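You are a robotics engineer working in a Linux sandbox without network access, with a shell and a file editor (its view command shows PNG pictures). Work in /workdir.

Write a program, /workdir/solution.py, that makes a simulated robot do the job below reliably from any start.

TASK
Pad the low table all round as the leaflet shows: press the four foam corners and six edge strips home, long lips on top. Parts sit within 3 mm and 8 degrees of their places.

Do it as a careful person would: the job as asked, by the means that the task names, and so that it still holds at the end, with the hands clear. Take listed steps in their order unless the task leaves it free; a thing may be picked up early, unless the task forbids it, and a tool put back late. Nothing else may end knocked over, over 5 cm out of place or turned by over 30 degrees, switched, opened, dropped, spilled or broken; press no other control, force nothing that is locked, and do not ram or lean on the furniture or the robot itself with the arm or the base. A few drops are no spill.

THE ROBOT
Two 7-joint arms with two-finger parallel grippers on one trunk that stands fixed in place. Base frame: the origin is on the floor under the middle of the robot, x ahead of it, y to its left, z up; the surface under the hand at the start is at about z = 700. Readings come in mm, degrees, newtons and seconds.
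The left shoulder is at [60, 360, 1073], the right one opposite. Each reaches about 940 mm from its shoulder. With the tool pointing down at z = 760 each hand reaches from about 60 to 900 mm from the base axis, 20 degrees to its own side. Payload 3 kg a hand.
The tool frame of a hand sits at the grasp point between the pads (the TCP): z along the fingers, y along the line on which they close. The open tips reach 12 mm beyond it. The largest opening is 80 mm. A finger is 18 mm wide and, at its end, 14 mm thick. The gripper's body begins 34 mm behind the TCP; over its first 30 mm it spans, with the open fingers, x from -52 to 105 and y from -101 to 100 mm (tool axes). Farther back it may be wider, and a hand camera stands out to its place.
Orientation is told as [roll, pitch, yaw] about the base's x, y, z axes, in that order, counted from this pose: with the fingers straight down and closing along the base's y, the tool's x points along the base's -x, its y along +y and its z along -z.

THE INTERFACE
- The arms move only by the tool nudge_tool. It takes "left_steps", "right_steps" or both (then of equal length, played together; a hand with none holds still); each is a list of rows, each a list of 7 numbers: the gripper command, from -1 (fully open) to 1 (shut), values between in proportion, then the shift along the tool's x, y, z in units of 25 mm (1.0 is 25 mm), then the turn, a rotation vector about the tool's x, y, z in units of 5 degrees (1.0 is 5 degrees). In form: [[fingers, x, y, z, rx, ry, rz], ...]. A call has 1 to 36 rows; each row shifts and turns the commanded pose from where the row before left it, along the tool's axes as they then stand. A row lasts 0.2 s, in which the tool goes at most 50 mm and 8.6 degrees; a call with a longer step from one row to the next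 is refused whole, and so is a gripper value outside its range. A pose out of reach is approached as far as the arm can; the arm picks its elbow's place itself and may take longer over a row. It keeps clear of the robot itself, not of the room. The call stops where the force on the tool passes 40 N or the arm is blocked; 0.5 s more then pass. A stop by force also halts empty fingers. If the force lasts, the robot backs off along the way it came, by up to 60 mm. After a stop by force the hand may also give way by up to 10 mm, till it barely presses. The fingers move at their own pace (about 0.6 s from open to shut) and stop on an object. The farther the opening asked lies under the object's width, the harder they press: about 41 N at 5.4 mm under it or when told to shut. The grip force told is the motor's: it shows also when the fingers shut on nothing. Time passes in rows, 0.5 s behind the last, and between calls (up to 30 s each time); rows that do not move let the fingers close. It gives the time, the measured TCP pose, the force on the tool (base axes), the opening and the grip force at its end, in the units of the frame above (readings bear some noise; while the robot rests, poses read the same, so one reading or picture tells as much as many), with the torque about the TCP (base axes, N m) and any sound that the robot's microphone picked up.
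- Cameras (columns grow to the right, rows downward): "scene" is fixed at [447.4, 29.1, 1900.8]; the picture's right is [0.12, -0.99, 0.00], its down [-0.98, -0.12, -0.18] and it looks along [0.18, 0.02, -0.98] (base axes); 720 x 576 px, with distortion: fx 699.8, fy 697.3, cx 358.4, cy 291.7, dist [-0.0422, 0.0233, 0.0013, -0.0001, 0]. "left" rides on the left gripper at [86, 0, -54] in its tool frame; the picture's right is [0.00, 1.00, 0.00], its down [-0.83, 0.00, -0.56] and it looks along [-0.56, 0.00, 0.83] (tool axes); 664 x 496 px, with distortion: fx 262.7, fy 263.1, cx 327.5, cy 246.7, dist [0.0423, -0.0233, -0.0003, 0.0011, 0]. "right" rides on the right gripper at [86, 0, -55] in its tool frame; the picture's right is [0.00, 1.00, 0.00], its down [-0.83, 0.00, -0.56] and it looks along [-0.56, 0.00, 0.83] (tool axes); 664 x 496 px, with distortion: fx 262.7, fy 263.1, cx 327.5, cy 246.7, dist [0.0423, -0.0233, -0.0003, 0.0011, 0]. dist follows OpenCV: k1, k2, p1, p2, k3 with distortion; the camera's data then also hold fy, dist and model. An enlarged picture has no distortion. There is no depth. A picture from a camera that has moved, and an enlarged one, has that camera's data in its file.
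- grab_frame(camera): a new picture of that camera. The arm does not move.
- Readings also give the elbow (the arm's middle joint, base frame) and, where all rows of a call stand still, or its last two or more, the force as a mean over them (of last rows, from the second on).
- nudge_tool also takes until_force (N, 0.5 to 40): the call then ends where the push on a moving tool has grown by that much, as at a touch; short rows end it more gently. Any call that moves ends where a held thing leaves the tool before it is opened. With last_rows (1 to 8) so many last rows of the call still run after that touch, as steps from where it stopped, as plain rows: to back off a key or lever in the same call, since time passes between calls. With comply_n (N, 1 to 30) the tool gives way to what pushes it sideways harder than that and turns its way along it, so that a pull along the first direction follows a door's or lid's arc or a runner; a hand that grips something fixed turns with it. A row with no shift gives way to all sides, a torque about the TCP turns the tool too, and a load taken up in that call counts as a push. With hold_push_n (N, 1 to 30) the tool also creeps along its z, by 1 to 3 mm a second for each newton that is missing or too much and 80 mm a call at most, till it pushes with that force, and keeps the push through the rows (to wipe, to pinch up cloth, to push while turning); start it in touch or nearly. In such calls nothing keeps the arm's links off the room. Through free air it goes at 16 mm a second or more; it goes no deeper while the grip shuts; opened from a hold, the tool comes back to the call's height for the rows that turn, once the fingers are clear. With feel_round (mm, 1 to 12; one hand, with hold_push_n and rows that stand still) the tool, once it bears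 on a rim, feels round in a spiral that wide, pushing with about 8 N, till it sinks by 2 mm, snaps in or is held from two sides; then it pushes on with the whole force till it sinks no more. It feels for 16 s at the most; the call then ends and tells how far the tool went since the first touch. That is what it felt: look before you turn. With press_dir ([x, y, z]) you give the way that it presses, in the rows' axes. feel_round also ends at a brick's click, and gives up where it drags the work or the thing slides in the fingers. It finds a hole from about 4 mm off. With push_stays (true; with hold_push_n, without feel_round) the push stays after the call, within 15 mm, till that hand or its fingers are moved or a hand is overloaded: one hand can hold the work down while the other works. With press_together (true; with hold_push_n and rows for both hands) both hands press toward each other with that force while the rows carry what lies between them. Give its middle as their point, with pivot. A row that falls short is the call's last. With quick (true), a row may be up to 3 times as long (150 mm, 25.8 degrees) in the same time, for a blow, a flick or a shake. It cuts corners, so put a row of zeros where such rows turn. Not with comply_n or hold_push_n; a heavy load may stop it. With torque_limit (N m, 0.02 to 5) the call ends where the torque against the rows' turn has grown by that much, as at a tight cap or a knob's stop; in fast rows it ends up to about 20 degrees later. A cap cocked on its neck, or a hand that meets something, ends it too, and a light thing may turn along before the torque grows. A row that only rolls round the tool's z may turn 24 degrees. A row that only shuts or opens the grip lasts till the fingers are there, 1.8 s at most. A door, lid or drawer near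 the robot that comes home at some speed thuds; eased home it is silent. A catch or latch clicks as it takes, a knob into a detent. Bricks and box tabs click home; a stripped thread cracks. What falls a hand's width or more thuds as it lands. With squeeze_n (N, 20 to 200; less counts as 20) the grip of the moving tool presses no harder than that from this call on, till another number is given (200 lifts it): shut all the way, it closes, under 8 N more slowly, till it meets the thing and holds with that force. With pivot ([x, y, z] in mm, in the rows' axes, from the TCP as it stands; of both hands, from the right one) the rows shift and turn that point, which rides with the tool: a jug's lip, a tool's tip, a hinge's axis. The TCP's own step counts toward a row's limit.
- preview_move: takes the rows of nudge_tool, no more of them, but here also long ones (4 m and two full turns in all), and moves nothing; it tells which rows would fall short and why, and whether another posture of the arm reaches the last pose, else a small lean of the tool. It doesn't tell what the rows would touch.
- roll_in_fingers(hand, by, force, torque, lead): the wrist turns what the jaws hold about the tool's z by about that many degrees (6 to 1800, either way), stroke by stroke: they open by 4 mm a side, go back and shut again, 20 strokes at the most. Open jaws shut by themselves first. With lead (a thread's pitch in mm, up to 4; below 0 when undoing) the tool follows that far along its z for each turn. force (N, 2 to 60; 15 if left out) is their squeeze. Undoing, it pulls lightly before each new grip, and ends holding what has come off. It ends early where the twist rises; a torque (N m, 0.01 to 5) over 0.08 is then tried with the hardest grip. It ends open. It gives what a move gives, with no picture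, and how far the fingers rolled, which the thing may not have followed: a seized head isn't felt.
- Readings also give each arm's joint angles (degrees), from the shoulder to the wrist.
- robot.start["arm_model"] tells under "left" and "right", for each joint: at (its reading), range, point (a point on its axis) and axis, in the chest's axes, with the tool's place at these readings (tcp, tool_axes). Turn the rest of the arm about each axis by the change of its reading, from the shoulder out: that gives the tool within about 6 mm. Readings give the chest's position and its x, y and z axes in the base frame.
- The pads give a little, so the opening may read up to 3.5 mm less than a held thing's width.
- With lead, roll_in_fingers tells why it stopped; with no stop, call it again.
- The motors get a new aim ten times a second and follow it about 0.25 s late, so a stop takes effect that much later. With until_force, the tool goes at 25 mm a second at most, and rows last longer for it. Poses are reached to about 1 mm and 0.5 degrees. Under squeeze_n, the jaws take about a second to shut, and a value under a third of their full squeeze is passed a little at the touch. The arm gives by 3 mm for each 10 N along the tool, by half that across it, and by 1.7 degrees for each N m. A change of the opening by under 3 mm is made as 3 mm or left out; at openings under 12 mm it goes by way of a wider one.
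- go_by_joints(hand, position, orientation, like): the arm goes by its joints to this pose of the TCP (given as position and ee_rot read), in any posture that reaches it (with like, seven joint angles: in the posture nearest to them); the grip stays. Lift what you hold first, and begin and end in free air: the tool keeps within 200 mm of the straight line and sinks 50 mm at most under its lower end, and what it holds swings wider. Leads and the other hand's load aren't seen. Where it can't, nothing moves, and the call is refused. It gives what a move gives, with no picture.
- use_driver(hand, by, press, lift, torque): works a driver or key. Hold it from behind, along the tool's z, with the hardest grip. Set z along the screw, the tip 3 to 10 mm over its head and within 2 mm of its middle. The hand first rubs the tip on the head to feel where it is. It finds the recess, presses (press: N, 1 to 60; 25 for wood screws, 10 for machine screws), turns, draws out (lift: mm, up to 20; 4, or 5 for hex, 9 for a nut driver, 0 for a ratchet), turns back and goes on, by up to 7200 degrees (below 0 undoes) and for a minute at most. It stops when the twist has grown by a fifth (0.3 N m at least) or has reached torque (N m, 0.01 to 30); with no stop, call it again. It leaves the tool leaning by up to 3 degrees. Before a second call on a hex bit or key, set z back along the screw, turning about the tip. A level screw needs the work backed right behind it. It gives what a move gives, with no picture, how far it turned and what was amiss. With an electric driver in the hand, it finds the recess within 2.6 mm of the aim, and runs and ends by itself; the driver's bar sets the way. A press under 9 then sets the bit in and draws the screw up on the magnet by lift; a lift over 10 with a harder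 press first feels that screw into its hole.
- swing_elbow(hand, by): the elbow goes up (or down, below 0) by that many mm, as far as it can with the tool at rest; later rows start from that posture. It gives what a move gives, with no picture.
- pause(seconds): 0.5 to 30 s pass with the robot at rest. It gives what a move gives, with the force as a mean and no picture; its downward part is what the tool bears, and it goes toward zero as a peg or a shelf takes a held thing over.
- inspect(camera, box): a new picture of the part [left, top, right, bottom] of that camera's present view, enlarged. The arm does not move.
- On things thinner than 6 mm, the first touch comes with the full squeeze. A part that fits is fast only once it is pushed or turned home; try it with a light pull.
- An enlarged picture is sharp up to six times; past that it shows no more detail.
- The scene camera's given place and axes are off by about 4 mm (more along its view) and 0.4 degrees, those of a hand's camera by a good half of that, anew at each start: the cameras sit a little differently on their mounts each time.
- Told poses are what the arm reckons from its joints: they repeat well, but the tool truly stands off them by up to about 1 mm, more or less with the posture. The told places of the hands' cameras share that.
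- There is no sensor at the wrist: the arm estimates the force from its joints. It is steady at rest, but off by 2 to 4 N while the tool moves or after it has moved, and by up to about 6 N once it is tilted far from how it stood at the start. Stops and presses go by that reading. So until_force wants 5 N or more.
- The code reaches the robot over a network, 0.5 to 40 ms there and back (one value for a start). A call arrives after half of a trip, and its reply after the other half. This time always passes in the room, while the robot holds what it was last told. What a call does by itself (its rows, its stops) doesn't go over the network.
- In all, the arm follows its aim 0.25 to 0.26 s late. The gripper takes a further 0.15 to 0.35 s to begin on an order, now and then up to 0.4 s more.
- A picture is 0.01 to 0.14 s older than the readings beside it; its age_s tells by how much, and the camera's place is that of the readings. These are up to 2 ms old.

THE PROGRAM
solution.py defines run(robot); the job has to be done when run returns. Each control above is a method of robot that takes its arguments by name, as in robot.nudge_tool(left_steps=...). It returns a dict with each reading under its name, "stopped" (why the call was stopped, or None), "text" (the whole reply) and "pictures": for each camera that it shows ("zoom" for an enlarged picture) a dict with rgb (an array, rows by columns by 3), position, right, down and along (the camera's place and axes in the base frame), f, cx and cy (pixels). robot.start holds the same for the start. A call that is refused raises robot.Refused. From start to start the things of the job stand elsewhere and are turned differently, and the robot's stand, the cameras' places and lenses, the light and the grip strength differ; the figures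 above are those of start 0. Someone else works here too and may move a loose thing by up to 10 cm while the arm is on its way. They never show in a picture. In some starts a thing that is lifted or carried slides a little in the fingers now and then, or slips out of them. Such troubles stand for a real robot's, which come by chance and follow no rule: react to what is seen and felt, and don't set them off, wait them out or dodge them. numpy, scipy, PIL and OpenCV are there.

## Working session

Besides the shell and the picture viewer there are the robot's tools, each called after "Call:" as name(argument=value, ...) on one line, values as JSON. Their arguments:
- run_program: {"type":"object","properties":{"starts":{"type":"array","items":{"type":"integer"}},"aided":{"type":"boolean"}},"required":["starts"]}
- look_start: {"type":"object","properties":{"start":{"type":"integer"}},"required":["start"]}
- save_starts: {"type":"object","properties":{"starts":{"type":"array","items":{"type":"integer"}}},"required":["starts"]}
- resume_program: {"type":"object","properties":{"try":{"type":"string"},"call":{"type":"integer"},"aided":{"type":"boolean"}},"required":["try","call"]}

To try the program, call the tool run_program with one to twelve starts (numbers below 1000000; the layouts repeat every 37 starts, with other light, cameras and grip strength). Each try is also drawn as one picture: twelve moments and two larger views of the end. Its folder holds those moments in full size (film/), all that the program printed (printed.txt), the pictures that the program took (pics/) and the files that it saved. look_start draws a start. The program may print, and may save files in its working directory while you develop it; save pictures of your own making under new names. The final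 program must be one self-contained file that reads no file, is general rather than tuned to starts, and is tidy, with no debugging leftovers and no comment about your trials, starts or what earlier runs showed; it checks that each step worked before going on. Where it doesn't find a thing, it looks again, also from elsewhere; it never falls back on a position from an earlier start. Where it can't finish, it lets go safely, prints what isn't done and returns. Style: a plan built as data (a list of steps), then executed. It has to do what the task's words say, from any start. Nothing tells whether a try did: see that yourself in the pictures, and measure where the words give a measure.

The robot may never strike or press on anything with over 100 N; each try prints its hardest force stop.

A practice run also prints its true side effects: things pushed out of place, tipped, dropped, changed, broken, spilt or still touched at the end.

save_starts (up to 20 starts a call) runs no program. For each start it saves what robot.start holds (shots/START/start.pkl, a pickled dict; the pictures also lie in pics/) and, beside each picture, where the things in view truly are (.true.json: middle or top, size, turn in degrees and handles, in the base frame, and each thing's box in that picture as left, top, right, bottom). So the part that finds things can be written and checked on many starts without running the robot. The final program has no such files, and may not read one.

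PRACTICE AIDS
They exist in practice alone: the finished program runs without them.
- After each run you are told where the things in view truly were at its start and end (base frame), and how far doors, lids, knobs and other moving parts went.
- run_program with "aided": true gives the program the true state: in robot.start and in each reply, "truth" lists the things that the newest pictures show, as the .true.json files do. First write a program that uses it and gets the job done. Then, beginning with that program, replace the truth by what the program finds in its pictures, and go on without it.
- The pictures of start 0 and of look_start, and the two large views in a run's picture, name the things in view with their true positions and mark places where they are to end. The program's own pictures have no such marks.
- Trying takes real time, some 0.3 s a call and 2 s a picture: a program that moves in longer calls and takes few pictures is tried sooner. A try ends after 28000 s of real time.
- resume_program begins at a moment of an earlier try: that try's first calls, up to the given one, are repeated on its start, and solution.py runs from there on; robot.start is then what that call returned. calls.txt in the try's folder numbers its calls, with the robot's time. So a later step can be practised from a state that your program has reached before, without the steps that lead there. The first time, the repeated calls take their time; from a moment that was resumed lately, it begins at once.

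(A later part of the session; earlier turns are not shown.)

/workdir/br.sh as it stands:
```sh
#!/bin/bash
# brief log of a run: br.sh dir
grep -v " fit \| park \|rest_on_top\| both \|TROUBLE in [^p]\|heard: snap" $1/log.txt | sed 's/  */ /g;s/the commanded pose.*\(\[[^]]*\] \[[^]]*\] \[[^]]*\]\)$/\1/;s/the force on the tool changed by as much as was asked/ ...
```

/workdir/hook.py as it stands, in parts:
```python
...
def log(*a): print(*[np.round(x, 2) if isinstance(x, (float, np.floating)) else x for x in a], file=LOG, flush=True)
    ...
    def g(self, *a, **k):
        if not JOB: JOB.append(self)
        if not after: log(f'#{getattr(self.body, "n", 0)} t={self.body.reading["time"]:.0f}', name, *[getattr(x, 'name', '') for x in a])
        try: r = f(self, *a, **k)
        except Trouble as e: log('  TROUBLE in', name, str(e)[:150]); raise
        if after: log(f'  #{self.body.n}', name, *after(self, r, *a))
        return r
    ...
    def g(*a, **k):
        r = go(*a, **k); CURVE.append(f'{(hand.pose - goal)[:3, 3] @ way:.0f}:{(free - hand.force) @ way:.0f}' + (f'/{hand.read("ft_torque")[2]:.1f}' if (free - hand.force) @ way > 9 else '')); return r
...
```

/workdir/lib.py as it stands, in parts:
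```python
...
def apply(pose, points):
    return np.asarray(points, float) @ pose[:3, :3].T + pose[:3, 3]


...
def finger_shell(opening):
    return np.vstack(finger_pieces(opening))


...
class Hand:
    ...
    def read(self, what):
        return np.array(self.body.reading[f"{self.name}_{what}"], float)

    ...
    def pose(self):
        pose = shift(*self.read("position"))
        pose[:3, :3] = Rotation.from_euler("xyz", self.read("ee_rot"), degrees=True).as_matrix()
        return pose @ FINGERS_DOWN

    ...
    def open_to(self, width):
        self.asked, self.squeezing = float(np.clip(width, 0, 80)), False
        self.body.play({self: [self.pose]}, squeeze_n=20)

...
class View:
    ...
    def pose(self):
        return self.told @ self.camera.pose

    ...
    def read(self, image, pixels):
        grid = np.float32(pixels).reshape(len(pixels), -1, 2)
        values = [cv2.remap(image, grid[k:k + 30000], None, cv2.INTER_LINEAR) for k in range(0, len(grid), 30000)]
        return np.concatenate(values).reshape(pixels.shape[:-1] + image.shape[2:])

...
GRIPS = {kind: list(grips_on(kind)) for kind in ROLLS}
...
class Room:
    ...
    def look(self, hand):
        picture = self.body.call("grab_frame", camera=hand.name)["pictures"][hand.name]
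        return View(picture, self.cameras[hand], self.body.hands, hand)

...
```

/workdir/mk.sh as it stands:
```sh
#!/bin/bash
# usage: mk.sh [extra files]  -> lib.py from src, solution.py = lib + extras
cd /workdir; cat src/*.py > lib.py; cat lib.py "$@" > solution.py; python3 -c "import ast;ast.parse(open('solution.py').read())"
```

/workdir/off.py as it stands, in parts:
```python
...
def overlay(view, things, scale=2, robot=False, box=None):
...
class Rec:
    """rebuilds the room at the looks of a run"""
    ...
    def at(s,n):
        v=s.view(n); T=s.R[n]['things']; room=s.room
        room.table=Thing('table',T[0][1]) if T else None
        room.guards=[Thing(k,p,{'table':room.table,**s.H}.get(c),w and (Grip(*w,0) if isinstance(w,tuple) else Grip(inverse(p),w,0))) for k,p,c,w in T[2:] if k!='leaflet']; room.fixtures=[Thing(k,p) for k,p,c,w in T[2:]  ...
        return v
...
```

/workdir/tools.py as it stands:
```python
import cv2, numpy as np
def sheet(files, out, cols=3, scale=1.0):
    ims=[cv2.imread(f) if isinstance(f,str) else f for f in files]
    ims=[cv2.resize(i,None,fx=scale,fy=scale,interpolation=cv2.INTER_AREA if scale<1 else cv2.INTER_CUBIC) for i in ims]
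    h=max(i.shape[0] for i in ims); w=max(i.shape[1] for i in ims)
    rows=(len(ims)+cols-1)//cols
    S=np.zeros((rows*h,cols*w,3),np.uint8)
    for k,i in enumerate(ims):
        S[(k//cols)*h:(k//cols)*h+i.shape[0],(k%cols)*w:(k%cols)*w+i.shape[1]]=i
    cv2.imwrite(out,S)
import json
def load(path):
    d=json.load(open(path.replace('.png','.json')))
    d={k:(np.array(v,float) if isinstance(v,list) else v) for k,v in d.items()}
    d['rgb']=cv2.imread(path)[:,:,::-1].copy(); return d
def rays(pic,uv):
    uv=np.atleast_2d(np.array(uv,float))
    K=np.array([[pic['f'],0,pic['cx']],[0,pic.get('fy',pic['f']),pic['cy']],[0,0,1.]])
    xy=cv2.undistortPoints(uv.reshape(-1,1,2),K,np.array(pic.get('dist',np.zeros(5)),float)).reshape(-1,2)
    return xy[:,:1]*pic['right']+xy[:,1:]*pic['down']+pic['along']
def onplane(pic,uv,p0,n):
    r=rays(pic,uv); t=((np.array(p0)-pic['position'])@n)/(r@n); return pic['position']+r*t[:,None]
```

```bash
cd /workdir; sed 's/  */ /g' runs/039_start12/log.txt | cut -c1-200 | sed -n '20,62p'
```

```text
 #30 examine True err [-2.3 -0.6 0.6] dyaw 0.3 tilt 0.8/90 0.94 0.0 0.05 0.57
 #32 fit corner None ok 0.95 210 moved [ 0. -0.1 0.6 -0.9 0. -0.3] err [-2.3 -0.7 1.2] dyaw 0.0 tilt 0.7/90 
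 #48 fit corner right ok 0.62 68 moved [-1.9 0.9 -0.6 0.4 1. -4.5] err [-3.2 -0.9 -0.2] dyaw -4.0 tilt 3.7/88 open 43.5 13.2N gap 4.3
 #48 fit table None ok 0.87 104 moved [ 1.6 -0.2 -0.5 0.2 1.1 0. ] err [ 2.1 1.4 -0.2] dyaw 0.5 tilt 2.2/3 
 #48 take_places block 0 err [ 2.1 1.4 -0.2] dyaw 0.5 tilt 2.2/3
 #56 fit corner right ok 0.69 75 moved [ 0.6 -0.3 -0.3 -0.1 0.3 -0.2] err [-2.9 -0.6 -0. ] dyaw -4.0 tilt 2.4/89 open 43.5 13.9N gap 4.7
 #56 fit table None ok 0.82 107 moved [-2. -1. 1.7 -0.2 -0.7 -0.3] err [ 0.7 -0.8 1.5] dyaw 0.2 tilt 2.9/3 
 #57 stopped in row 4 (right hand): the held thing left the tool; the commanded pose is now the measured one [] [-2.2, 0.2, 2.2] [0.7, 0.6, -0.9]
 TROUBLE in push_on stopped in row 4 (right hand): the held thing left the tool; the commanded pose is now the measured one
#65 t=132 press one corner of the first long side right
 #71 fit table None FAIL 0.14 15 moved [0. 0. 0. 0. 0. 0.] err [ 0.7 -0.8 1.5] dyaw 0.2 tilt 2.9/3 
 TROUBLE in take_places the table is not where it was
 TROUBLE in press the table is not where it was
 TROUBLE in pad the table is not where it was
#71 t=144 recover
#71 t=144 search
 #75 fit table None ok 0.74 291 moved [-0.3 -0.2 -0. -0.2 -0.4 0.1] err [ 0.9 -1.2 1.4] dyaw 0.3 tilt 3.3/3 
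 #75 fit strip None ok 0.93 78 moved [ 0.2 -0.2 -0. -0.1 -0. 0.1] err [-0.3 -0.9 2.8] dyaw -0.3 tilt 0.8/90 
 #75 fit strip None ok 0.95 55 moved [-0. 0.2 0.4 0. -0. 0. ] err [ 0. -0.5 2.2] dyaw -0.3 tilt 0.7/90 
 #75 fit strip None ok 1.00 39 moved [ 0.2 -0. -0. -0. -0. -0.1] err [ 1.6 -0.5 -1.2] dyaw -0.4 tilt 0.5/90 
 #75 fit strip None ok 0.98 65 moved [ 0.1 0.1 -0. -0. -0. 0.1] err [-0.2 -0.7 2.6] dyaw -0.5 tilt 1.6/90 
 #75 fit strip None ok 0.98 45 moved [ 0.2 0.1 -0. -0. -0. -0.1] err [ 1. -0.6 -0.2] dyaw -0.2 tilt 0.5/90 
 #75 fit strip None ok 0.98 50 moved [ 0.1 0.3 -0.1 -0. -0. -0.2] err [-0.5 -1.1 3.1] dyaw -0.3 tilt 0.9/90 
 #75 fit corner None ok 0.96 44 moved [ 0.1 -0.4 0.2 0. -0. 0.5] err [-1.2 0.7 2.5] dyaw -0.3 tilt 1.1/90 
 #75 fit corner None ok 0.98 42 moved [ 0. -0.2 0.1 0. -0. -0. ] err [-2.4 0.2 3.9] dyaw -0.2 tilt 0.2/90 
 #75 fit corner None ok 0.97 35 moved [ 0.1 -0.2 0. 0. 0. 0.2] err [-0.8 -0.4 -0.7] dyaw -0.2 tilt 0.1/90 
#75 t=153 pad one corner of the first long side
#75 t=153 press one corner of the first long side right
 #79 fit table None FAIL 0.16 17 moved [0. 0. 0. 0. 0. 0.] err [ 0.9 -1.2 1.4] dyaw 0.3 tilt 3.3/3 
 TROUBLE in take_places the table is not where it was
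 TROUBLE in press the table is not where it was
 TROUBLE in pad the table is not where it was
#79 t=165 recover
#79 t=165 search
 #83 fit table None ok 0.75 295 moved [ 0. 0.2 -0.2 -0.1 0. -0. ] err [ 0.8 -1. 1.2] dyaw 0.3 tilt 3.2/3 
 #83 fit strip None ok 0.94 78 moved [ 0.1 0.3 0. -0.1 -0. 0.1] err [-0.2 -0.5 2.8] dyaw -0.2 tilt 0.9/90 
 #83 fit strip None ok 0.95 63 moved [-0. 0.2 0.2 -0. 0. 0.2] err [ 0. -0.3 2.4] dyaw -0.1 tilt 0.7/90 
 #83 fit strip None ok 1.00 40 moved [-0.1 -0. 0.1 0. -0. 0.2] err [ 1.5 -0.5 -1.1] dyaw -0.2 tilt 0.5/90 
 #83 fit strip None ok 0.99 67 moved [ 0.1 0.2 0. 0. -0.1 -0. ] err [-0.1 -0.5 2.6] dyaw -0.5 tilt 1.6/90 
 #83 fit strip None ok 1.00 29 moved [-0.3 0.4 -0.2 0. 0. -0. ] err [ 0.8 -0.2 -0.4] dyaw -0.2 tilt 0.5/90 
 #83 fit strip None ok 0.98 53 moved [ 0.1 0.2 -0.2 -0. -0. 0.2] err [-0.4 -0.9 2.9] dyaw -0.1 tilt 0.9/90 
 #83 fit corner None ok 1.00 43 moved [ 0.1 -0.5 0.1 0. -0. 0.4] err [-1.1 0.2 2.6] dyaw 0.1 tilt 1.1/90 
 #83 fit corner None ok 0.98 41 moved [ 0.2 -0.1 0.1 0. 0. 0.1] err [-2.2 0. 4. ] dyaw -0.1 tilt 0.2/90 
```

```bash
cd /workdir; cat t32.py; sed -n '426,446p' runs/039_start31/calls.txt | tr '\n' ';'; sed -n '205,214p' runs/039_start31/log.txt | sed 's/  */ /g' | cut -c1-250; sed -n '183,189p' runs/039_start31/log.txt | sed 's/  */ /g' | cut -c1-350; python3 t32.py 039_start12:70:500:0 039_start12:71:500:0 039_start31:427:711:465 039_start31:448:711:465
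```

```text
from off import *
import sys
ims=[]
for a in sys.argv[1:]:
    run,n,x,y=a.split(':'); R=Rec('runs/'+run); v=R.at(int(n))
    p=v.pixels(apply(inverse(v.pose),(float(x),float(y),732))); c=np.clip(p,(110,110),v.size-110).astype(int)
    im=v.rgb[c[1]-110:c[1]+110,c[0]-110:c[0]+110,::-1]
    im=np.uint8(255*(np.clip(im,0,255)/255)**0.7)
    ims.append(cv2.resize(im,None,fx=2.2,fy=2.2,interpolation=cv2.INTER_CUBIC))
while len(ims)%4: ims.append(ims[0]*0)
cv2.imwrite('pics/a.png',np.vstack([np.hstack(ims[k:k+4]) for k in range(0,len(ims),4)]))
426 542.4 s nudge_tool;427 542.4 s grab_frame;428 544.6 s nudge_tool;429 545.3 s nudge_tool;430 546.0 s nudge_tool;431 546.7 s nudge_tool;432 547.4 s nudge_tool;433 548.4 s nudge_tool;434 549.4 s pause;435 550.4 s pause;436 551.4 s pause;437 552.4 s pause;438 553.4 s pause;439 554.4 s pause;440 555.7 s nudge_tool;441 556.8 s nudge_tool;442 557.8 s pause;443 558.8 s pause;444 559.8 s pause;445 560.8 s pause;446 561.8 s pause;#640 t=792 pad one strip of the second long side
#640 t=792 park right
 #641 choose left [729. 465.2 725.7] grip 12 
 #646 examine False err [ 0.2 -0.2 0.4] dyaw -0.1 tilt 63.7/26 0.73 0.7 0.98 0.85 0.77 0.74 0.78 0.77
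 #646 choose left [782.6 464.3 733.2] grip 20 
 #651 examine True err [0.7 0.3 1.2] dyaw 0.0 tilt 0.3/90 1.0 0.79 0.81 0.86 0.82 0.82 0.82 0.81
 #654 fit strip None ok 0.98 244 moved [ 0.3 -2.1 0.2 0.1 -0.3 -0. ] err [ 1. -1.7 1.4] dyaw -0.0 tilt 0.5/90 
 #655 stopped in row 8 (left hand): the force on the tool changed by as much as was asked; the commanded pose now li [] [-0.1, 0.2, 1.9] [-0.1, 1.5, -0.8]
 TROUBLE in pad the fingers do not get round the strip
#656 t=841 recover
 #564 fit strip right ok 0.99 89 moved [ 0.3 -0.6 -0.3 -3.8 -2.1 -2. ] err [-0.4 -0.2 0.9] dyaw -0.3 tilt 6.5/96 open 35.5 23.1N gap 0.3
 #564 fit table None ok 0.78 271 moved [ 0. -0. 0.2 0. -0. -0. ] err [-4.3 -0.4 1.2] dyaw 0.1 tilt 3.2/3 
 #570 rest_on_top dz -1.87 [-0.7 4.6 6.4]
 #571 stopped in row 5 (right hand): the force on the tool changed by as much as was asked; the commanded pose now l [] [0.3, 0.3, 0.8] [-1.8, -0.7, 4.5]
 #598 stopped in row 2 (right hand): the force on the tool passed its limit at 41 N (the readings are from after the [] [-0.2, -0.5, 0.8] [-0.3, 7.3, -6.8]
 #610 push_home False past 7.65 F -1.29 [-4.7 4.2 1.7] hold [ 0.3 -0.3 0.5] curve -13:-3 -12:-1 -11:-1 -11:-0 -11:1 -10:1 -9:4 -9:4 -8:5 -7:5 -7:8 -5:9 -5:7 -4:9 -0:3 1:2 1:4 1:4 2:5 3:7 4:6 4:8 5:7 5:10/-0.3 5:12/-0.3 6:13/-0.2 6:13/-0.3 9:-8 8:-3 8:-3 8:-4 8:-3 8:-4 8:-4 8:-4 8:-4 8:-3 8:-3 8:-3 8:-4
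 #610 push_on aside 0.0Traceback (most recent call last):
  File "/workdir/t32.py", line 5, in <module>
    run,n,x,y=a.split(':'); R=Rec('runs/'+run); v=R.at(int(n))
                                                  ~~~~^^^^^^^^
  File "/workdir/off.py", line 55, in at
    v=s.view(n); T=s.R[n]['things']; room=s.room
  File "/workdir/off.py", line 51, in view
    r=s.R[n]; s.b.reading=r['reading']; h=s.H[r['hand']]
      ~~~^^^
KeyError: 448
```

```bash
cd /workdir; cat > x10.py <<'E'


def test(job):
    b = job.body; h = job.hands[0]
    def show(what):
        job.room.look(h)
        log(what, b.reading['time'], h.pose[:3, 3], h.force, h.read('ft_torque'), h.opening, h.read('gripper_force'), b.reading['stopped'],
            [(t['centre'], t['yaw'], t['tilt']) for t in b.reading.get('truth', []) if t['centre'][1] > 400 and 'strip' in t['name']])
    log(h.pose); show('start')
    for w in (44, 40, 36, 32, 28, 17):
        h.open_to(w); show(f'open {w}')
    log(b.reading['text'])
E
python3 res.py 039_start31 432 x10.py; python3 - <<'E'
import glob,cv2,numpy as np
from off import *
R=Rec('runs/039_start12'); ims=[]
for n in (70,71):
    v=R.at(n); ims.append(overlay(v,R.room.things,1,True))
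cv2.imwrite('pics/a.png',np.hstack(ims))
E
```

```text
(no output)
```

Call:
resume_program(try="039_start31", call=432, aided=true)

```text
start 31: the program ran to its end; ended at 556 s after 13 calls; force stops 1, the hardest at 73 N; side effects: low strip0 is still touched; picture: runs/040_start31/film.png
truly, at the start (base frame, mm): low table middle [655.0, 149.0, 788.0], turned -168.0 degrees; foam corner piece middle [618.0, 405.0, 732.0], turned 41.0 degrees; foam corner piece middle [617.0, -156.0, 732.0], turned 44.0 degrees; foam corner piece middle [617.0, -254.0, 732.0], turned 47.0 degrees; foam corner piece middle [616.0, 499.0, 732.0], turned 50.0 degrees; foam edge strip middle [711.0, 465.0, 732.0], turned -88.0 degrees; foam edge strip middle [711.0, -205.0, 732.0], turned -93.0 degrees; foam edge strip middle [783.0, 465.0, 732.0], turned -91.0 degrees; foam edge strip middle [783.0, -205.0, 732.0], turned -88.0 degrees; foam edge strip middle [855.0, 465.0, 732.0], turned -93.0 degrees; foam edge strip middle [855.0, -205.0, 732.0], turned -91.0 degrees
truly, at the end (base frame, mm): low table middle [564.0, 104.0, 780.0], turned -144.0 degrees; foam corner piece middle [771.0, 117.0, 857.0], turned 81.0 degrees; foam corner piece middle [351.0, 86.0, 837.0], turned -99.0 degrees; foam corner piece middle [479.0, -92.0, 837.0], turned -9.0 degrees; foam corner piece middle [643.0, 296.0, 857.0], turned 171.0 degrees; foam edge strip middle [712.0, 464.0, 732.0], turned -88.0 degrees; foam edge strip middle [573.0, -36.0, 843.0], turned 36.0 degrees; foam edge strip middle [783.0, 465.0, 732.0], turned -91.0 degrees; foam edge strip middle [783.0, -205.0, 732.0], turned -88.0 degrees; foam edge strip middle [855.0, 465.0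, 732.0], turned -93.0 degrees; foam edge strip middle [688.0, 45.0, 851.0], turned 36.0 degrees; spray bottle trigger middle [834.0, -631.0, 925.0], turned to -0.0 degrees (shut 0.0, open 20.0); dark work board middle [835.0, 130.0, 707.0], turned -90.0 degrees; spare corner guard middle [609.0, -489.0, 719.0], turned -134.0 degrees; sponge middle [572.0, -385.0, 716.0]; guard tray middle [655.0, -545.0, 717.0], turned -90.0 degrees
truly, parts that move: spray bottle trigger turns from 0 (shut) to 20 (open) degrees: -0 at the start, -0 to -0 on the way, -0 at the end
```

View /workdir/pics/a.png

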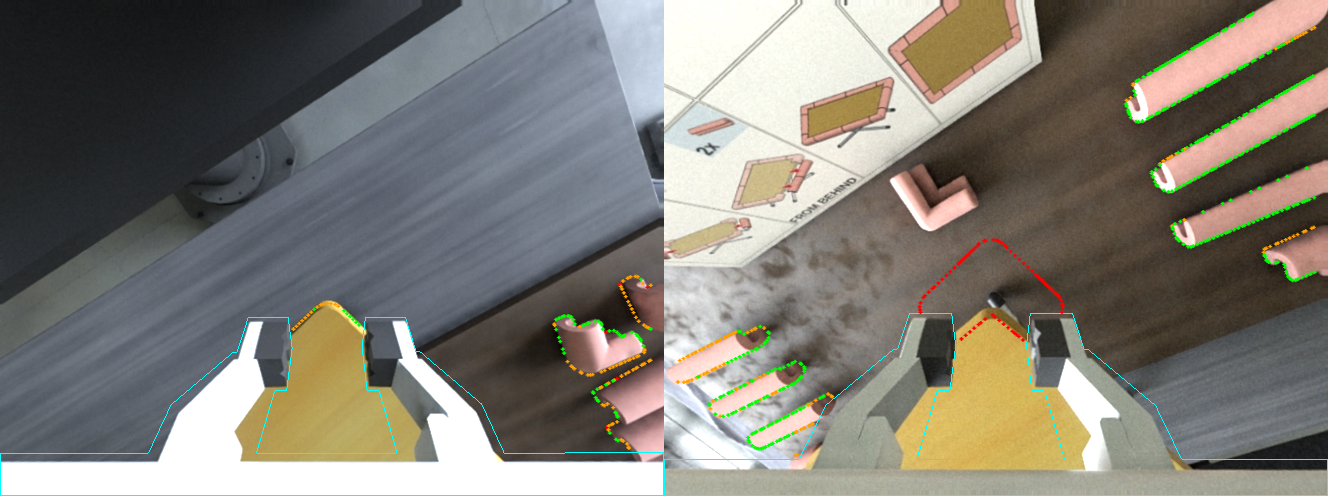

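```bash
cd /workdir; cut -c1-330 runs/040_start31/log.txt | sed 's/  */ /g' | head -24; python3 - <<'E'
import glob,cv2,numpy as np
F=sorted(glob.glob('runs/040_start31/pics/*left*.png'))[-7:]
ims=[cv2.resize(cv2.imread(f)[230:430,200:460],None,fx=1.9,fy=1.9,interpolation=cv2.INTER_CUBIC) for f in F]+[0]
ims[-1]=ims[0]*0
cv2.imwrite('pics/a.png',np.vstack([np.hstack(ims[:4]),np.hstack(ims[4:])]))
E
```

```text
[[ 0. -0.9 0.4 706.8]
 [ -1. -0. 0. 463.7]
 [ 0. -0.4 -0.9 744. ]
 [ 0. 0. 0. 1. ]]
start 547.4 [706.8 463.7 744. ] [-7.6 -6.5 12.1] [-0.2 0.5 0.5] 53.3 1.6 None [([711.0, 465.0, 732.0], -88.0, 90), ([783.0, 465.0, 732.0], -91.0, 90), ([855.0, 465.0, 732.0], -93.0, 90)]
 #434 stopped in row 1 (left hand): the force on the tool passed its limit at 73 N (the readings are from after the [] [-0.7, 1.2, 2.6] [-1.6, 2.0, -0.6]
open 44 549.3 [707.5 466.4 742.6] [-0.7 1.2 2.6] [-0. 0.1 0.1] 45.5 0.4 None [([711.0, 465.0, 732.0], -88.0, 90), ([783.0, 465.0, 732.0], -91.0, 90), ([855.0, 465.0, 732.0], -93.0, 90)]
open 40 550.2 [708.2 466.1 742.1] [-0.3 -0.6 1.2] [ 0. -0.1 0.1] 40.3 0.0 None [([712.0, 465.0, 732.0], -88.0, 90), ([783.0, 465.0, 732.0], -91.0, 90), ([855.0, 465.0, 732.0], -93.0, 90)]
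 #438 stopped in row 1 (left hand): the held thing left the tool; the commanded pose is now the measured one [] [0.7, 1.4, 1.6] [-1.2, 1.6, 0.3]
open 36 551.6 [708. 466.2 741.9] [0.7 1.4 1.6] [-0.2 -0.1 0.1] 29.6 7.7 None [([712.0, 465.0, 732.0], -88.0, 90), ([783.0, 465.0, 732.0], -91.0, 90), ([855.0, 465.0, 732.0], -93.0, 90)]
 #440 stopped in row 1 (left hand): the held thing left the tool; the commanded pose is now the measured one [] [0.3, 0.9, 0.5] [-1.4, 1.9, 0.7]
open 32 553.5 [707.8 465.9 742.1] [0.3 0.9 0.5] [-0.2 -0.1 0.1] 27.0 10.7 None [([712.0, 464.0, 732.0], -88.0, 90), ([783.0, 465.0, 732.0], -91.0, 90), ([855.0, 465.0, 732.0], -93.0, 90)]
open 28 555.5 [707.9 465.9 742.1] [0.2 0.8 0.4] [-0.2 -0.1 0.1] 29.2 5.3 None [([712.0, 464.0, 732.0], -88.0, 93), ([783.0, 465.0, 732.0], -91.0, 90), ([855.0, 465.0, 732.0], -93.0, 90)]
open 17 556.4 [707.9 465.9 742. ] [0.2 0.8 0.6] [-0.2 -0.1 0.1] 25.5 16.6 None [([712.0, 464.0, 732.0], -88.0, 92), ([783.0, 465.0, 732.0], -91.0, 90), ([855.0, 465.0, 732.0], -93.0, 90)]
taken
```

View /workdir/pics/a.png

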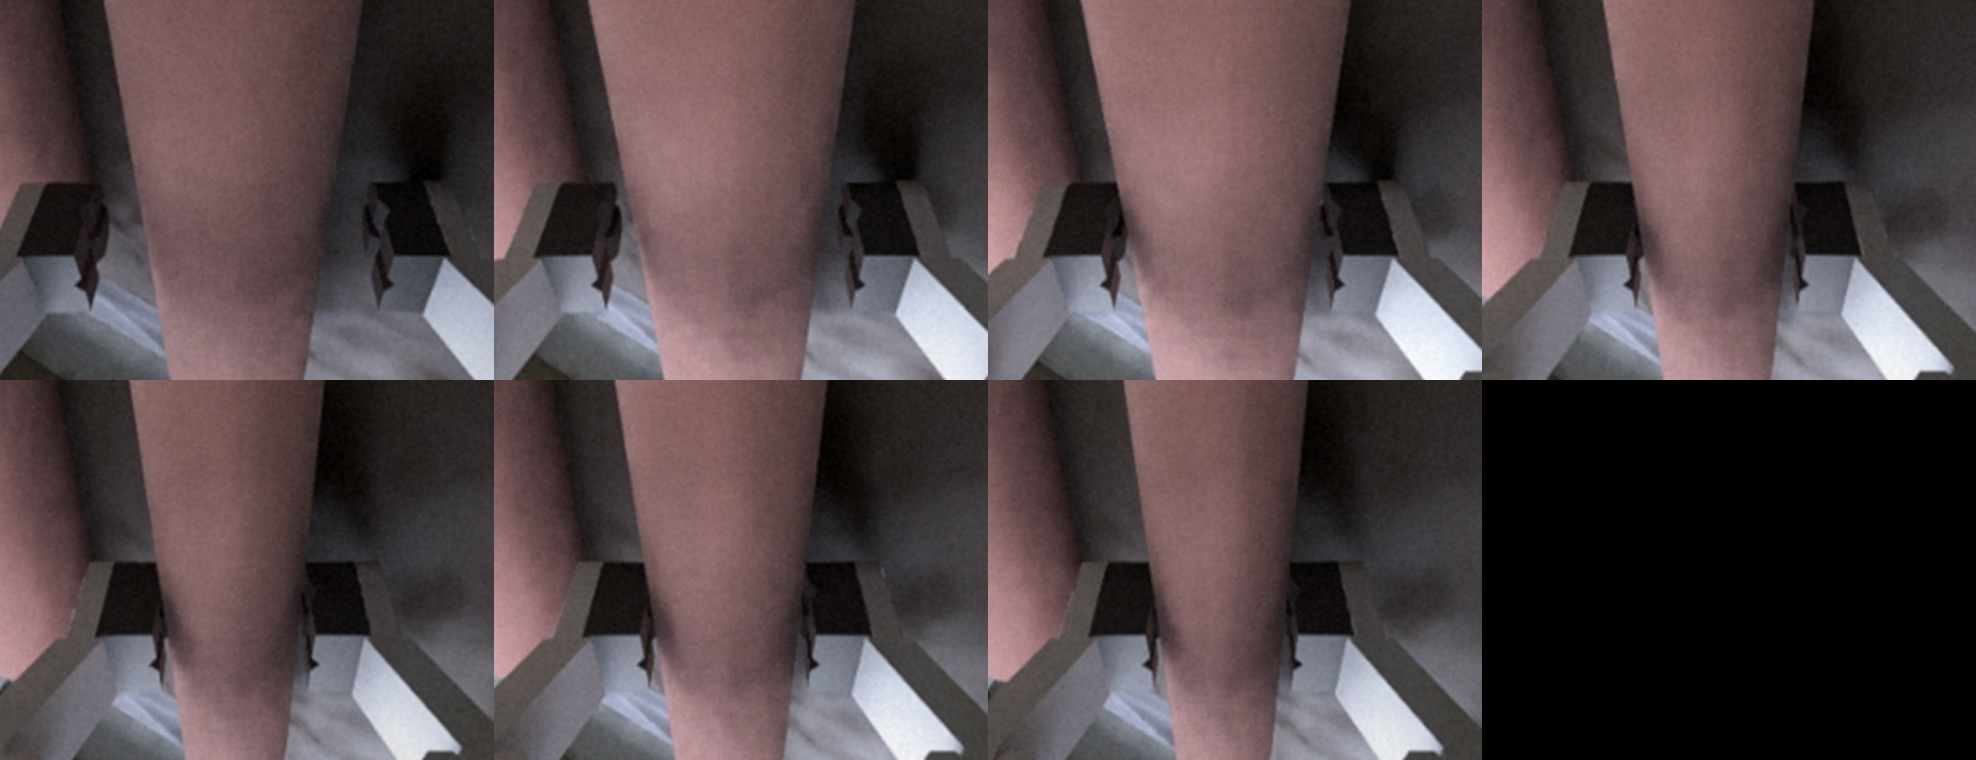

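```bash
cd /workdir; ./mk.sh; python3 - <<'E'
from lib import *
for k in GRIPS:
    print(k,[round(float(apply(g.pose,finger_shell(g.opening))[:,2].min()+17.2),1) for g in GRIPS[k]])
print(GRIPS['strip'][18].pose.round(2),GRIPS['strip'][18].opening)
E
grep -h " choose " runs/039_*/log.txt runs/035_*/log.txt | awk '{for(i=1;i<=NF;i++) if($i=="grip") print $(i+1)}' | sort -n | uniq -c | tr '\n' ';'
```

```text
strip [10.0, 10.0, 10.0, 10.0, 10.0, 10.0, 10.0, 10.0, 5.1, 5.1, 5.1, 5.1, 5.1, 5.1, 5.1, 5.1, -0.6, -0.6, -0.6, -0.6, -0.6, -0.6, -0.6, -0.6]
corner [12.2, 12.2, 12.2, 12.2, 12.2, 12.2, 12.2, 12.2, 12.2, 12.2, 12.2, 12.2, 12.2, 12.2, 12.2, 12.2, 7.8, 7.8, 7.8, 7.8, 7.8, 7.8, 7.8, 7.8, 7.8, 7.8, 7.8, 7.8, 7.8, 7.8, 7.8, 7.8]
[[-0.   -0.9   0.44 -4.35]
 [-1.    0.    0.    0.  ]
 [-0.   -0.44 -0.9  10.68]
 [ 0.    0.    0.    1.  ]] 52.90295280854262
     12 0;     14 2;     23 3;     27 4;      5 6;     22 7;      9 8;      2 9;     74 10;     37 11;      7 12;     18 13;      1 14;      6 15;      5 18;      1 20;      1 21;      3 104;      1 105;      1 146;      3 156;      3 187;      2 236;      2 246;      1 326;      1 366;      3 377;
```

```bash
cd /workdir; W=170 ./br.sh runs/039_start24 | grep -v "push_on\|take_places\|by joints" | sed -n '26,100p'
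```

```text
 #295 examine True err [1. 0.1 0.7] dyaw -0.4 tilt 0.5/90 0.98 0.0 0.03 0.58
 #355 push_home True past 0.19 F -3.88 [ 2.7 2.8 -0.2] hold [ 0.5 -0.1 0.5] curve -12:4 -10:3 -9:4 -8:3 -7:4 -4:4 -3:4 -2:3 -1:5 -0:4 0:3 0:2
#361 t=453 pad the other corner second long side
 #361 choose left [618.2 254.8 732.7] grip 3 
 #364 examine True err [-2.1 -1. -0.5] dyaw 0.4 tilt 0.9/90 0.94 0.0 0.05 0.64
 #407 stopped in row 10 (left hand): touch; [] [0.1, 3.4, 1.8] [1.9, -0.7, -0.5]
 #432 push_home True past 4.76 F -4.99 [-3.6 3.3 -3.8] hold [ 6.5 -5.7 1.5] curve -12:2 -12:4 -12:7 -11:8 -10:11/-0.3 -9:12/-0.4 -8:14/-0.4 -7:14/-0.4 -6:16/-0.4 -5:18/-0
 #435 stopped in row 2 (right hand): the held thing left the tool; [] [1.0, 1.5, 0.1] [-0.2, 1.3, 0.8]
#439 t=537 pad the strip of one short side
 #439 choose right [ 854.6 -354.8 732.9] grip 14 
 #442 examine True err [1.5 0.3 3.3] dyaw 0.0 tilt 0.4/90 0.99 0.83 0.8 0.85 0.8 0.8 0.85 0.8
 #470 stopped in row 3 (right hand): the held thing left the tool; ['heard: thud'] [-2.0, 2.1, -1.2] [0.0, 0.9, 1.1]
#478 t=589 press the strip of one short side right
 TROUBLE in press the strip has come off the edge
 TROUBLE in pad the strip has come off the edge
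#485 t=602 recover
#485 t=602 search
#489 t=614 pad the strip of one short side
 #489 choose left [710.9 315. 734. ] grip 15 
 #492 examine True err [-0.9 1.1 3.1] dyaw -0.2 tilt 0.2/90 1.0 0.84 0.82 0.85 0.79 0.82 0.85 0.8
 #544 push_home True past 1.48 F -2.18 [ 2.2 1.7 -0.4] hold [-0.5 0.5 -0.5] curve -10:5 -9:4 -7:4 -5:4 -5:3 -3:3 -2:3 0:3 1:2 1:3 1:1
#550 t=688 pad the strip other short side
 #550 choose left [783.8 314.9 731.2] grip 11 
 #553 examine True err [-0.9 0.9 3. ] dyaw -0.1 tilt 0.4/90 1.0 0.8 0.72 0.86 0.8 0.82 0.83 0.82
 TROUBLE in pad the strip is not where it was
#555 t=700 recover
#555 t=700 search
#559 t=709 pad the strip other short side
 #559 choose left [745.1 230. 731.9] grip 11 
 #562 examine True err [-1.1 0.5 2.9] dyaw 0.2 tilt 0.1/90 1.0 0.82 0.73 0.85 0.81 0.82 0.84 0.82
 #621 push_home True past 5.19 F -3.21 [-3.2 1.3 -0.5] hold [ 5.9 -0.8 1.9] curve -12:10/-0.0 -11:10/-0.1 -7:5 -6:5 -4:5 -3:6 -1:8 -1:9/0.0 1:8 1:10/0.1 2:12/0.1 3:14/0.1
#627 t=790 pad one strip second long side
 #627 choose left [854.6 313.8 733.4] grip 10 
 #632 examine True err [-1.2 0.2 2.3] dyaw -0.1 tilt 0.4/90 1.0 0.78 0.83 0.83 0.77 0.82 0.8 0.8
 #676 stopped in row 5 (left hand): touch; [] [0.3, 3.8, 6.5] [-1.2, -2.4, 0.4]
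 #683 stopped in row 8 (left hand): touch; [] [1.7, 0.0, -2.0] [1.1, -2.7, -0.7]
 #692 push_home False past -11.49 F -8.92 [-2.7 8.8 13.1] hold [ 0.4 -2.1 0.5] curve -18:-10 -15:-10 -12:-10 -12:-4 -12:-4 -11:-1 -11:-1
#697 t=881 press one strip second long side left
 TROUBLE in press the strip has come off the edge
 TROUBLE in pad the strip has come off the edge
#703 t=888 recover
#703 t=888 search
#707 t=896 pad one strip second long side
 #707 choose NONE
#707 t=896 move_table 
#707 t=896 carry_table 
 #721 choose left [779.7 -14.4 726.4] grip 11 
 #726 examine False err [-2.6 -3. 3.2] dyaw -0.3 tilt 62.8/152 0.59 0.54 0.66 0.79 0.64 0.68 0.32 0.54
 #726 choose left [775.7 -14. 735.9] grip 146 RELAY
 #731 examine True err [-1.9 -3.6 0.5] dyaw -0.8 tilt 63.3/152 0.53 0.67 0.82 0.68 0.68 0.65 0.6 0.65
 TROUBLE in pad the strip is not in the fingers
#746 t=997 recover
#750 t=1001 search
#754 t=1010 pad one strip second long side
 #754 choose left [779. -17.1 731. ] grip 11 
 #759 examine False err [ 18.4 -12.8 -0.4] dyaw -0.2 tilt 86.5/152 0.56 0.48 0.65 0.77 0.65 0.67 0.33 0.52
 #759 choose left [599.8 119. 732.3] grip 187 RELAY
 #765 examine False err [ 3.1 0.1 -0.1] dyaw 0.2 tilt 87.4/176 0.64 0.67 0.7 0.62 0.77 0.69 0.61 0.72
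 #765 choose left [601.2 117.7 735.1] grip 246 RELAY
 #770 examine True err [ 2.7 -1.2 0.5] dyaw 0.1 tilt 87.2/176 0.59 0.63 0.6 0.57 0.74 0.61 0.62 0.7
#786 t=1079 set_down 
#786 t=1079 hand_over 
 #817 choose left [ 507.9 -159.6 867.9] grip 10 
 #824 examine False err [ 2.6 -1.1 2.3] dyaw 0.9 tilt 63.8/151 0.16 0.2 0.19 0.2 0.53 0.24 0.61 0.21
 #824 choose left [ 495.8 -167.1 863.8] grip 156 RELAY
 #829 examine False err [ 6.1 2.5 -8.4] dyaw -0.6 tilt 168.6/151 0.82 0.81 0.8 0.77 0.81 0.86 0.88 0.82
 #829 choose right [ 497.4 -166.8 874.5] grip 366 RELAY
 #835 examine True err [ 3.8 4.5 -8.9] dyaw -0.7 tilt 169.5/151 0.84 0.84 0.84 0.81 0.9 0.89 0.93 0.9
#852 t=1208 set_down 
#852 t=1208 hand_over 
 #885 choose left [ 576.7 -189.3 871.9] grip 10 
 #890 examine False err [ 0.1 -0.2 2.3] dyaw -0.3 tilt 64.4/25 0.86 0.86 0.92 0.99 0.77 0.79 0.72 0.78
 #890 choose right [ 577.9 -187.9 865. ] grip 156 RELAY
 #895 examine True err [ 0.5 -2. -0.7] dyaw -0.3 tilt 64.3/25 0.76 0.79 1.0 0.88 0.74 0.72 0.74 0.78
#908 t=1309 set_down 
```

```bash
cd /workdir; awk '/^#786 /,/#935 /' runs/039_start24/log.txt | sed 's/  */ /g' | cut -c1-175 | grep -v "park\|by joints"; awk '/#664 /,/#697 /' runs/039_start24/log.txt | sed 's/  */ /g' | cut -c1-175 
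```

```text
#786 t=1079 set_down 
#786 t=1079 hand_over 
 #789 fit strip left ok 0.96 53 moved [-5.4 4. -3.1 0.4 10.4 -1. ] err [-0.5 1.5 -2.4] dyaw 0.6 tilt 34.7/134 open 20.5 18.2N gap -38.5
 #793 fit strip left ok 0.93 123 moved [-0.3 -3.8 -2.5 -0.5 -6.2 -0.7] err [-1.3 -2.2 -4.4] dyaw 0.2 tilt 40.1/134 open 20.5 17.8N gap -40.0
 #811 fit strip right FAIL 0.34 23 moved [0. 0. 0. 0. 0. 0.] err [-4.8 -0.8 -5.2] dyaw -1.7 tilt 40.3/130 open 16.6 6.3N gap -10.8
 #813 fit strip right FAIL 0.41 24 moved [0. 0. 0. 0. 0. 0.] err [-4.6 -1.3 -5.3] dyaw -0.2 tilt 3.1/93 open 16.6 6.6N gap -10.8
 #817 choose left [ 507.9 -159.6 867.9] grip 10 
 #824 examine False err [ 2.6 -1.1 2.3] dyaw 0.9 tilt 63.8/151 0.16 0.2 0.19 0.2 0.53 0.24 0.61 0.21
 #824 choose left [ 495.8 -167.1 863.8] grip 156 RELAY
 #829 examine False err [ 6.1 2.5 -8.4] dyaw -0.6 tilt 168.6/151 0.82 0.81 0.8 0.77 0.81 0.86 0.88 0.82
 #829 choose right [ 497.4 -166.8 874.5] grip 366 RELAY
 #835 examine True err [ 3.8 4.5 -8.9] dyaw -0.7 tilt 169.5/151 0.84 0.84 0.84 0.81 0.9 0.89 0.93 0.9
 #838 fit strip None ok 0.78 160 moved [-0.8 -8.2 -2.4 -0.9 -0.3 -0.5] err [ 3. -3.5 -11.4] dyaw -0.3 tilt 169.6/151 
#852 t=1208 set_down 
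#852 t=1208 hand_over 
 #855 fit strip right ok 0.72 94 moved [ 2.1 0.3 5. -0.7 -15. 0.3] err [ 1.3 -2.9 -6.8] dyaw -0.6 tilt 99.4/83 open 21.4 17.5N gap -47.3
 #860 fit strip right ok 0.79 126 moved [ 1. -0.3 6.5 2.4 1.7 -0.4] err [ 2. -2.1 0.1] dyaw 2.1 tilt 97.0/83 open 21.4 17.5N gap -54.7
 #879 fit strip left FAIL 0.43 23 moved [0. 0. 0. 0. 0. 0.] err [ 0.6 -2.6 -0.6] dyaw 2.1 tilt 97.0/84 open 22.1 20.5N gap -10.8
 #881 fit strip left FAIL 0.43 25 moved [0. 0. 0. 0. 0. 0.] err [ 0.7 -2.8 0. ] dyaw -0.3 tilt 3.0/14 open 22.1 19.9N gap -10.8
 #885 choose left [ 576.7 -189.3 871.9] grip 10 
 #890 examine False err [ 0.1 -0.2 2.3] dyaw -0.3 tilt 64.4/25 0.86 0.86 0.92 0.99 0.77 0.79 0.72 0.78
 #890 choose right [ 577.9 -187.9 865. ] grip 156 RELAY
 #895 examine True err [ 0.5 -2. -0.7] dyaw -0.3 tilt 64.3/25 0.76 0.79 1.0 0.88 0.74 0.72 0.74 0.78
 #897 fit strip None ok 0.89 196 moved [-2.4 0.2 2. -0.2 0.3 -0.5] err [-1.9 -1.8 1.2] dyaw -0.3 tilt 64.6/25 
#908 t=1309 set_down 
#908 t=1309 hand_over 
 #911 fit strip right ok 0.90 81 moved [ 6.5 6.1 -0.8 -0. 1.4 0.4] err [4.2 3.2 0.1] dyaw 0.5 tilt 47.8/58 open 23.7 17.9N gap 9.6
 #915 fit strip right ok 0.84 88 moved [-4.9 -3.3 1. -0. -1.3 -0.1] err [-0.8 -0.1 0.9] dyaw 0.5 tilt 46.9/57 open 23.7 17.9N gap -26.7
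 #938 fit strip left ok 0.72 50 moved [ 0.8 -3.4 -1.7 -1.2 3.8 -0. ] err [ 0.2 -2.8 -0.8] dyaw 0.8 tilt 48.9/59 open 20.2 17.4N gap -6.9
 #940 fit strip left ok 0.82 53 moved [-1. -1.7 -0.8 -0.3 -1.9 -0.5] err [-0.7 -4.8 -2.1] dyaw -0.4 tilt 3.8/97 open 20.2 17.0N gap -6.4
 #944 choose left [ 507.9 -159.6 867.9] grip 10 
 #947 examine True err [2.9 1.3 2.2] dyaw -0.6 tilt 1.2/90 0.97 0.88 0.86 0.88 0.83 0.81 0.84 0.84
 #949 fit strip None ok 0.62 125 moved [-1.9 0.4 -0.1 -1.3 1.3 0. ] err [0.9 1.6 2.2] dyaw -0.5 tilt 3.0/90 
 #961 fit strip left ok 0.74 92 moved [ 0.6 -0.4 -1.9 0.1 -1.7 -0. ] err [ 1.1 0.9 -0.4] dyaw -0.3 tilt 3.3/91 open 22.4 15.3N gap 3.7
 #961 fit table None ok 0.78 425 moved [ 1.1 -0.1 0.6 0.5 -0.2 0. ] err [-0.3 -0.7 2.5] dyaw -0.3 tilt 3.2/3 
 #961 take_places block 2 err [-0.3 -0.7 2.5] dyaw -0.3 tilt 3.2/3
 #969 fit strip left ok 0.72 89 moved [0.2 0.2 0.1 0.4 2. 0.1] err [1.3 0.7 0.2] dyaw -0.3 tilt 4.1/90 open 22.4 14.9N gap 4.2
 #969 fit table None ok 0.66 40 moved [ 0. 2.4 0.4 0.1 -0. -0.1] err [-0.2 1.7 2.9] dyaw -0.4 tilt 3.3/3 
 #974 fit strip left ok 0.67 80 moved [ 0.5 0.1 -0.3 0.2 0.5 -0. ] err [1.7 1.3 0.4] dyaw 0.3 tilt 3.6/91 open 22.4 15.6N gap 4.6
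 #974 fit table None ok 0.75 83 moved [ 0.2 0.1 0. -0.1 -0.1 0.1] err [0.1 1.7 2.9] dyaw -0.3 tilt 3.3/3 
 #977 fit strip left ok 0.90 95 moved [-1.2 -1. 0.2 -1.3 -5.6 -0.1] err [-0.1 0.2 1.5] dyaw -0.3 tilt 5.4/95 open 34.2 20.5N gap 2.6
 #977 fit table None ok 0.74 102 moved [-0.1 0. 0.1 -0.1 -0.1 0.1] err [0. 1.7 3. ] dyaw -0.3 tilt 3.4/3 
 #983 fit strip left ok 0.92 97 moved [ 0.1 0. 0. -0.1 -0.5 -0.1] err [-0. 0.1 1.6] dyaw -0.5 tilt 3.2/90 open 34.6 20.9N gap 2.4
 #983 fit table None ok 0.66 107 moved [-0.1 -0.5 -0.4 -0.1 0.1 0. ] err [-0.1 1. 2.6] dyaw -0.3 tilt 3.3/3 
 #989 rest_on_top dz -3.43 [ 0.5 -1.4 3.1]
 #999 ['heard: snap'] [2.1, 5.9, 4.2] [1.0, -1.1, -1.1]
 #1002 push_home True past 1.62 F -2.87 [ 2.9 1.9 -4. ] hold [ 0.9 -1. -1.1] curve -11:3 -10:3 -8:3 -6:4 -5:4 -3:2 -2:2 -1:4 0:3 2:3 2:2 2:2 2:-0
 #1002 push_on aside 0.0
 #1008 fit table None ok 0.70 477 moved [ 0.5 -2. -1.2 0.1 0.2 0.1] err [ 0.1 -0.8 1.4] dyaw -0.2 tilt 3.1/3 
#1008 t=1434 pad the other strip of the second long side
 #1008 choose left [778.8 -6.9 751.5] grip 236 RELAY
 #1013 examine True err [ 26. -14.6 1.1] dyaw -0.4 tilt 86.1/152 0.52 0.59 0.58 0.6 0.64 0.65 0.66 0.83
 #1016 fit strip None ok 0.50 105 moved [-10.4 5.4 -3.1 0.8 0.2 -1.7] err [15.9 -8.8 -1.8] dyaw 0.3 tilt 85.8/152 
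 TROUBLE in pad the strip is not in the fingers
#1028 t=1472 recover
#1032 t=1476 search
 #1036 fit table None ok 0.89 558 moved [-1.5 0.3 0.9 -0.3 -0.2 -0.2] err [-1.1 -0.9 2.3] dyaw -0.4 tilt 3.3/3 
#1036 t=1484 pad the other strip of the second long side
 #1036 choose left [779.2 -19.2 730.4] grip 11 
 #1041 examine False err [ 5.1 8.1 -15.6] dyaw -0.7 tilt 168.0/152 0.63 0.76 0.75 0.71 0.68 0.77 0.19 0.71
 #1041 choose left [778.3 -9.9 748.4] grip 377 RELAY
 #1046 examine True err [ 5.5 9.5 -19.7] dyaw -0.5 tilt 169.8/152 0.71 0.64 0.69 0.81 0.64 0.77 0.72 0.59
 #1049 fit strip None ok 0.63 114 moved [-0.7 -4. 9.7 -0. 0.2 0.1] err [ 4.9 5.5 -10. ] dyaw -0.6 tilt 169.6/152 
 TROUBLE in pad the strip is not in the fingers
#1062 t=1542 recover
#1066 t=1546 search
 #1070 fit table None ok 0.85 516 moved [-0.1 -0.2 0.5 -0.1 -0.1 -0.1] err [-1.1 -1.2 2.9] dyaw -0.5 tilt 3.4/3 
#1070 t=1552 pad the other strip of the second long side
 #1070 choose left [782.1 -18.6 731.2] grip 11 
 #1075 examine False err [ 4.3 7.3 -18. ] dyaw -0.1 tilt 167.7/152 0.82 0.78 0.82 0.7 0.67 0.73 0.65 0.75
 #1075 choose left [782.8 -11. 750.6] grip 377 RELAY
 #1080 examine True err [ 4.6 8.4 -21.4] dyaw -0.0 tilt 169.7/152 0.6 0.64 0.71 0.81 0.65 0.67 0.82 0.69
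 #1083 fit strip None ok 0.61 113 moved [-0.4 -3.8 10.7 0.5 0.1 0.1] err [ 4.3 4.4 -10.7] dyaw -0.1 tilt 169.5/152 
 TROUBLE in pad the strip is not in the fingers
#1093 t=1610 recover
#1097 t=1614 search
 #1101 fit table None ok 0.88 512 moved [ 0.3 0.2 -0.5 0.1 0.1 0.1] err [-1. -0.9 2.4] dyaw -0.4 tilt 3.2/3 
#1101 t=1620 pad the other strip of the second long side
 #1101 choose left [785.8 -19.6 731. ] grip 11 
 #1106 examine False err [ 0.6 -10.4 -21.2] dyaw -0.2 tilt 166.6/152 0.63 0.78 0.63 0.7 0.67 0.65 0.4 0.48
 #1106 choose left [784. -8.2 752.9] grip 326 RELAY
 #1111 examine False err [ 23.7 -14.1 0. ] dyaw -0.1 tilt 86.0/152 0.54 0.48 0.63 0.56 0.6 0.65 0.52 0.75
 #1111 choose left [786.8 -7.3 756.9] grip 236 RELAY
 #1116 examine True err [ 25. -15.3 -2.2] dyaw -0.0 tilt 85.7/152 0.54 0.53 0.58 0.59 0.51 0.65 0.4 0.61
 #1119 fit strip None ok 0.60 129 moved [-7.5 5.4 -0.5 0.6 0.3 -2.9] err [17.9 -9.1 -2.6] dyaw 0.3 tilt 85.4/152 
 TROUBLE in pad the strip is not in the fingers
#1131 t=1696 recover
#1135 t=1701 search
 #1139 fit table None ok 0.87 519 moved [-0.2 -0.3 -0.2 -0.1 0. 0. ] err [-1.2 -1.3 2.2] dyaw -0.4 tilt 3.2/3 
#1139 t=1707 pad the other strip of the second long side
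 #1141 choose left [785.6 -19.9 730.5] grip 11 
 #1146 examine False err [ 6.4 7.2 -13.9] dyaw -0.4 tilt 168.9/152 0.68 0.79 0.8 0.72 0.61 0.77 0.73 0.64
 #1146 choose left [783.9 -11.3 746.9] grip 377 RELAY
 #1151 examine True err [ 5.1 7.9 -19.9] dyaw -0.4 tilt 169.5/152 0.68 0.62 0.71 0.8 0.62 0.65 0.73 0.51
 #1154 fit strip None ok 0.63 117 moved [-0.4 -3.1 8.8 1.1 0.2 -0. ] err [ 4.7 4.5 -11.1] dyaw -0.2 tilt 169.2/152 
 TROUBLE in pad the strip is not in the fingers
#1170 t=1774 withdraw
```

```bash
cd /workdir; python3 - <<'E'
from off import *
R=Rec('runs/039_start24'); print([n for n in R.R if 720<n<735 or 1008<n<1050 or 815<n<840])
E
python3 t32.py 039_start24:1010:785:-19 039_start24:1013:785:-19 039_start24:1041:785:-19 039_start24:1046:785:-19 039_start24:726:785:-19 039_start24:731:785:-19 039_start24:765:600:119 039_start24:770:600:119 2>&1 | tail -1
```

```text
[721, 724, 726, 729, 731, 734, 822, 824, 827, 829, 833, 835, 838, 1011, 1013, 1016, 1035, 1036, 1039, 1041, 1044, 1046, 1049]
KeyError: 1010
```

```bash
cd /workdir; python3 t32.py 039_start24:1011:785:-19 039_start24:1013:785:-19 039_start24:1039:785:-19 039_start24:1041:785:-19 039_start24:724:785:-19 039_start24:726:785:-19 039_start24:1016:785:-19 039_start24:1049:785:-19 2>&1 | tail -1
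```

```text
(no output)
```

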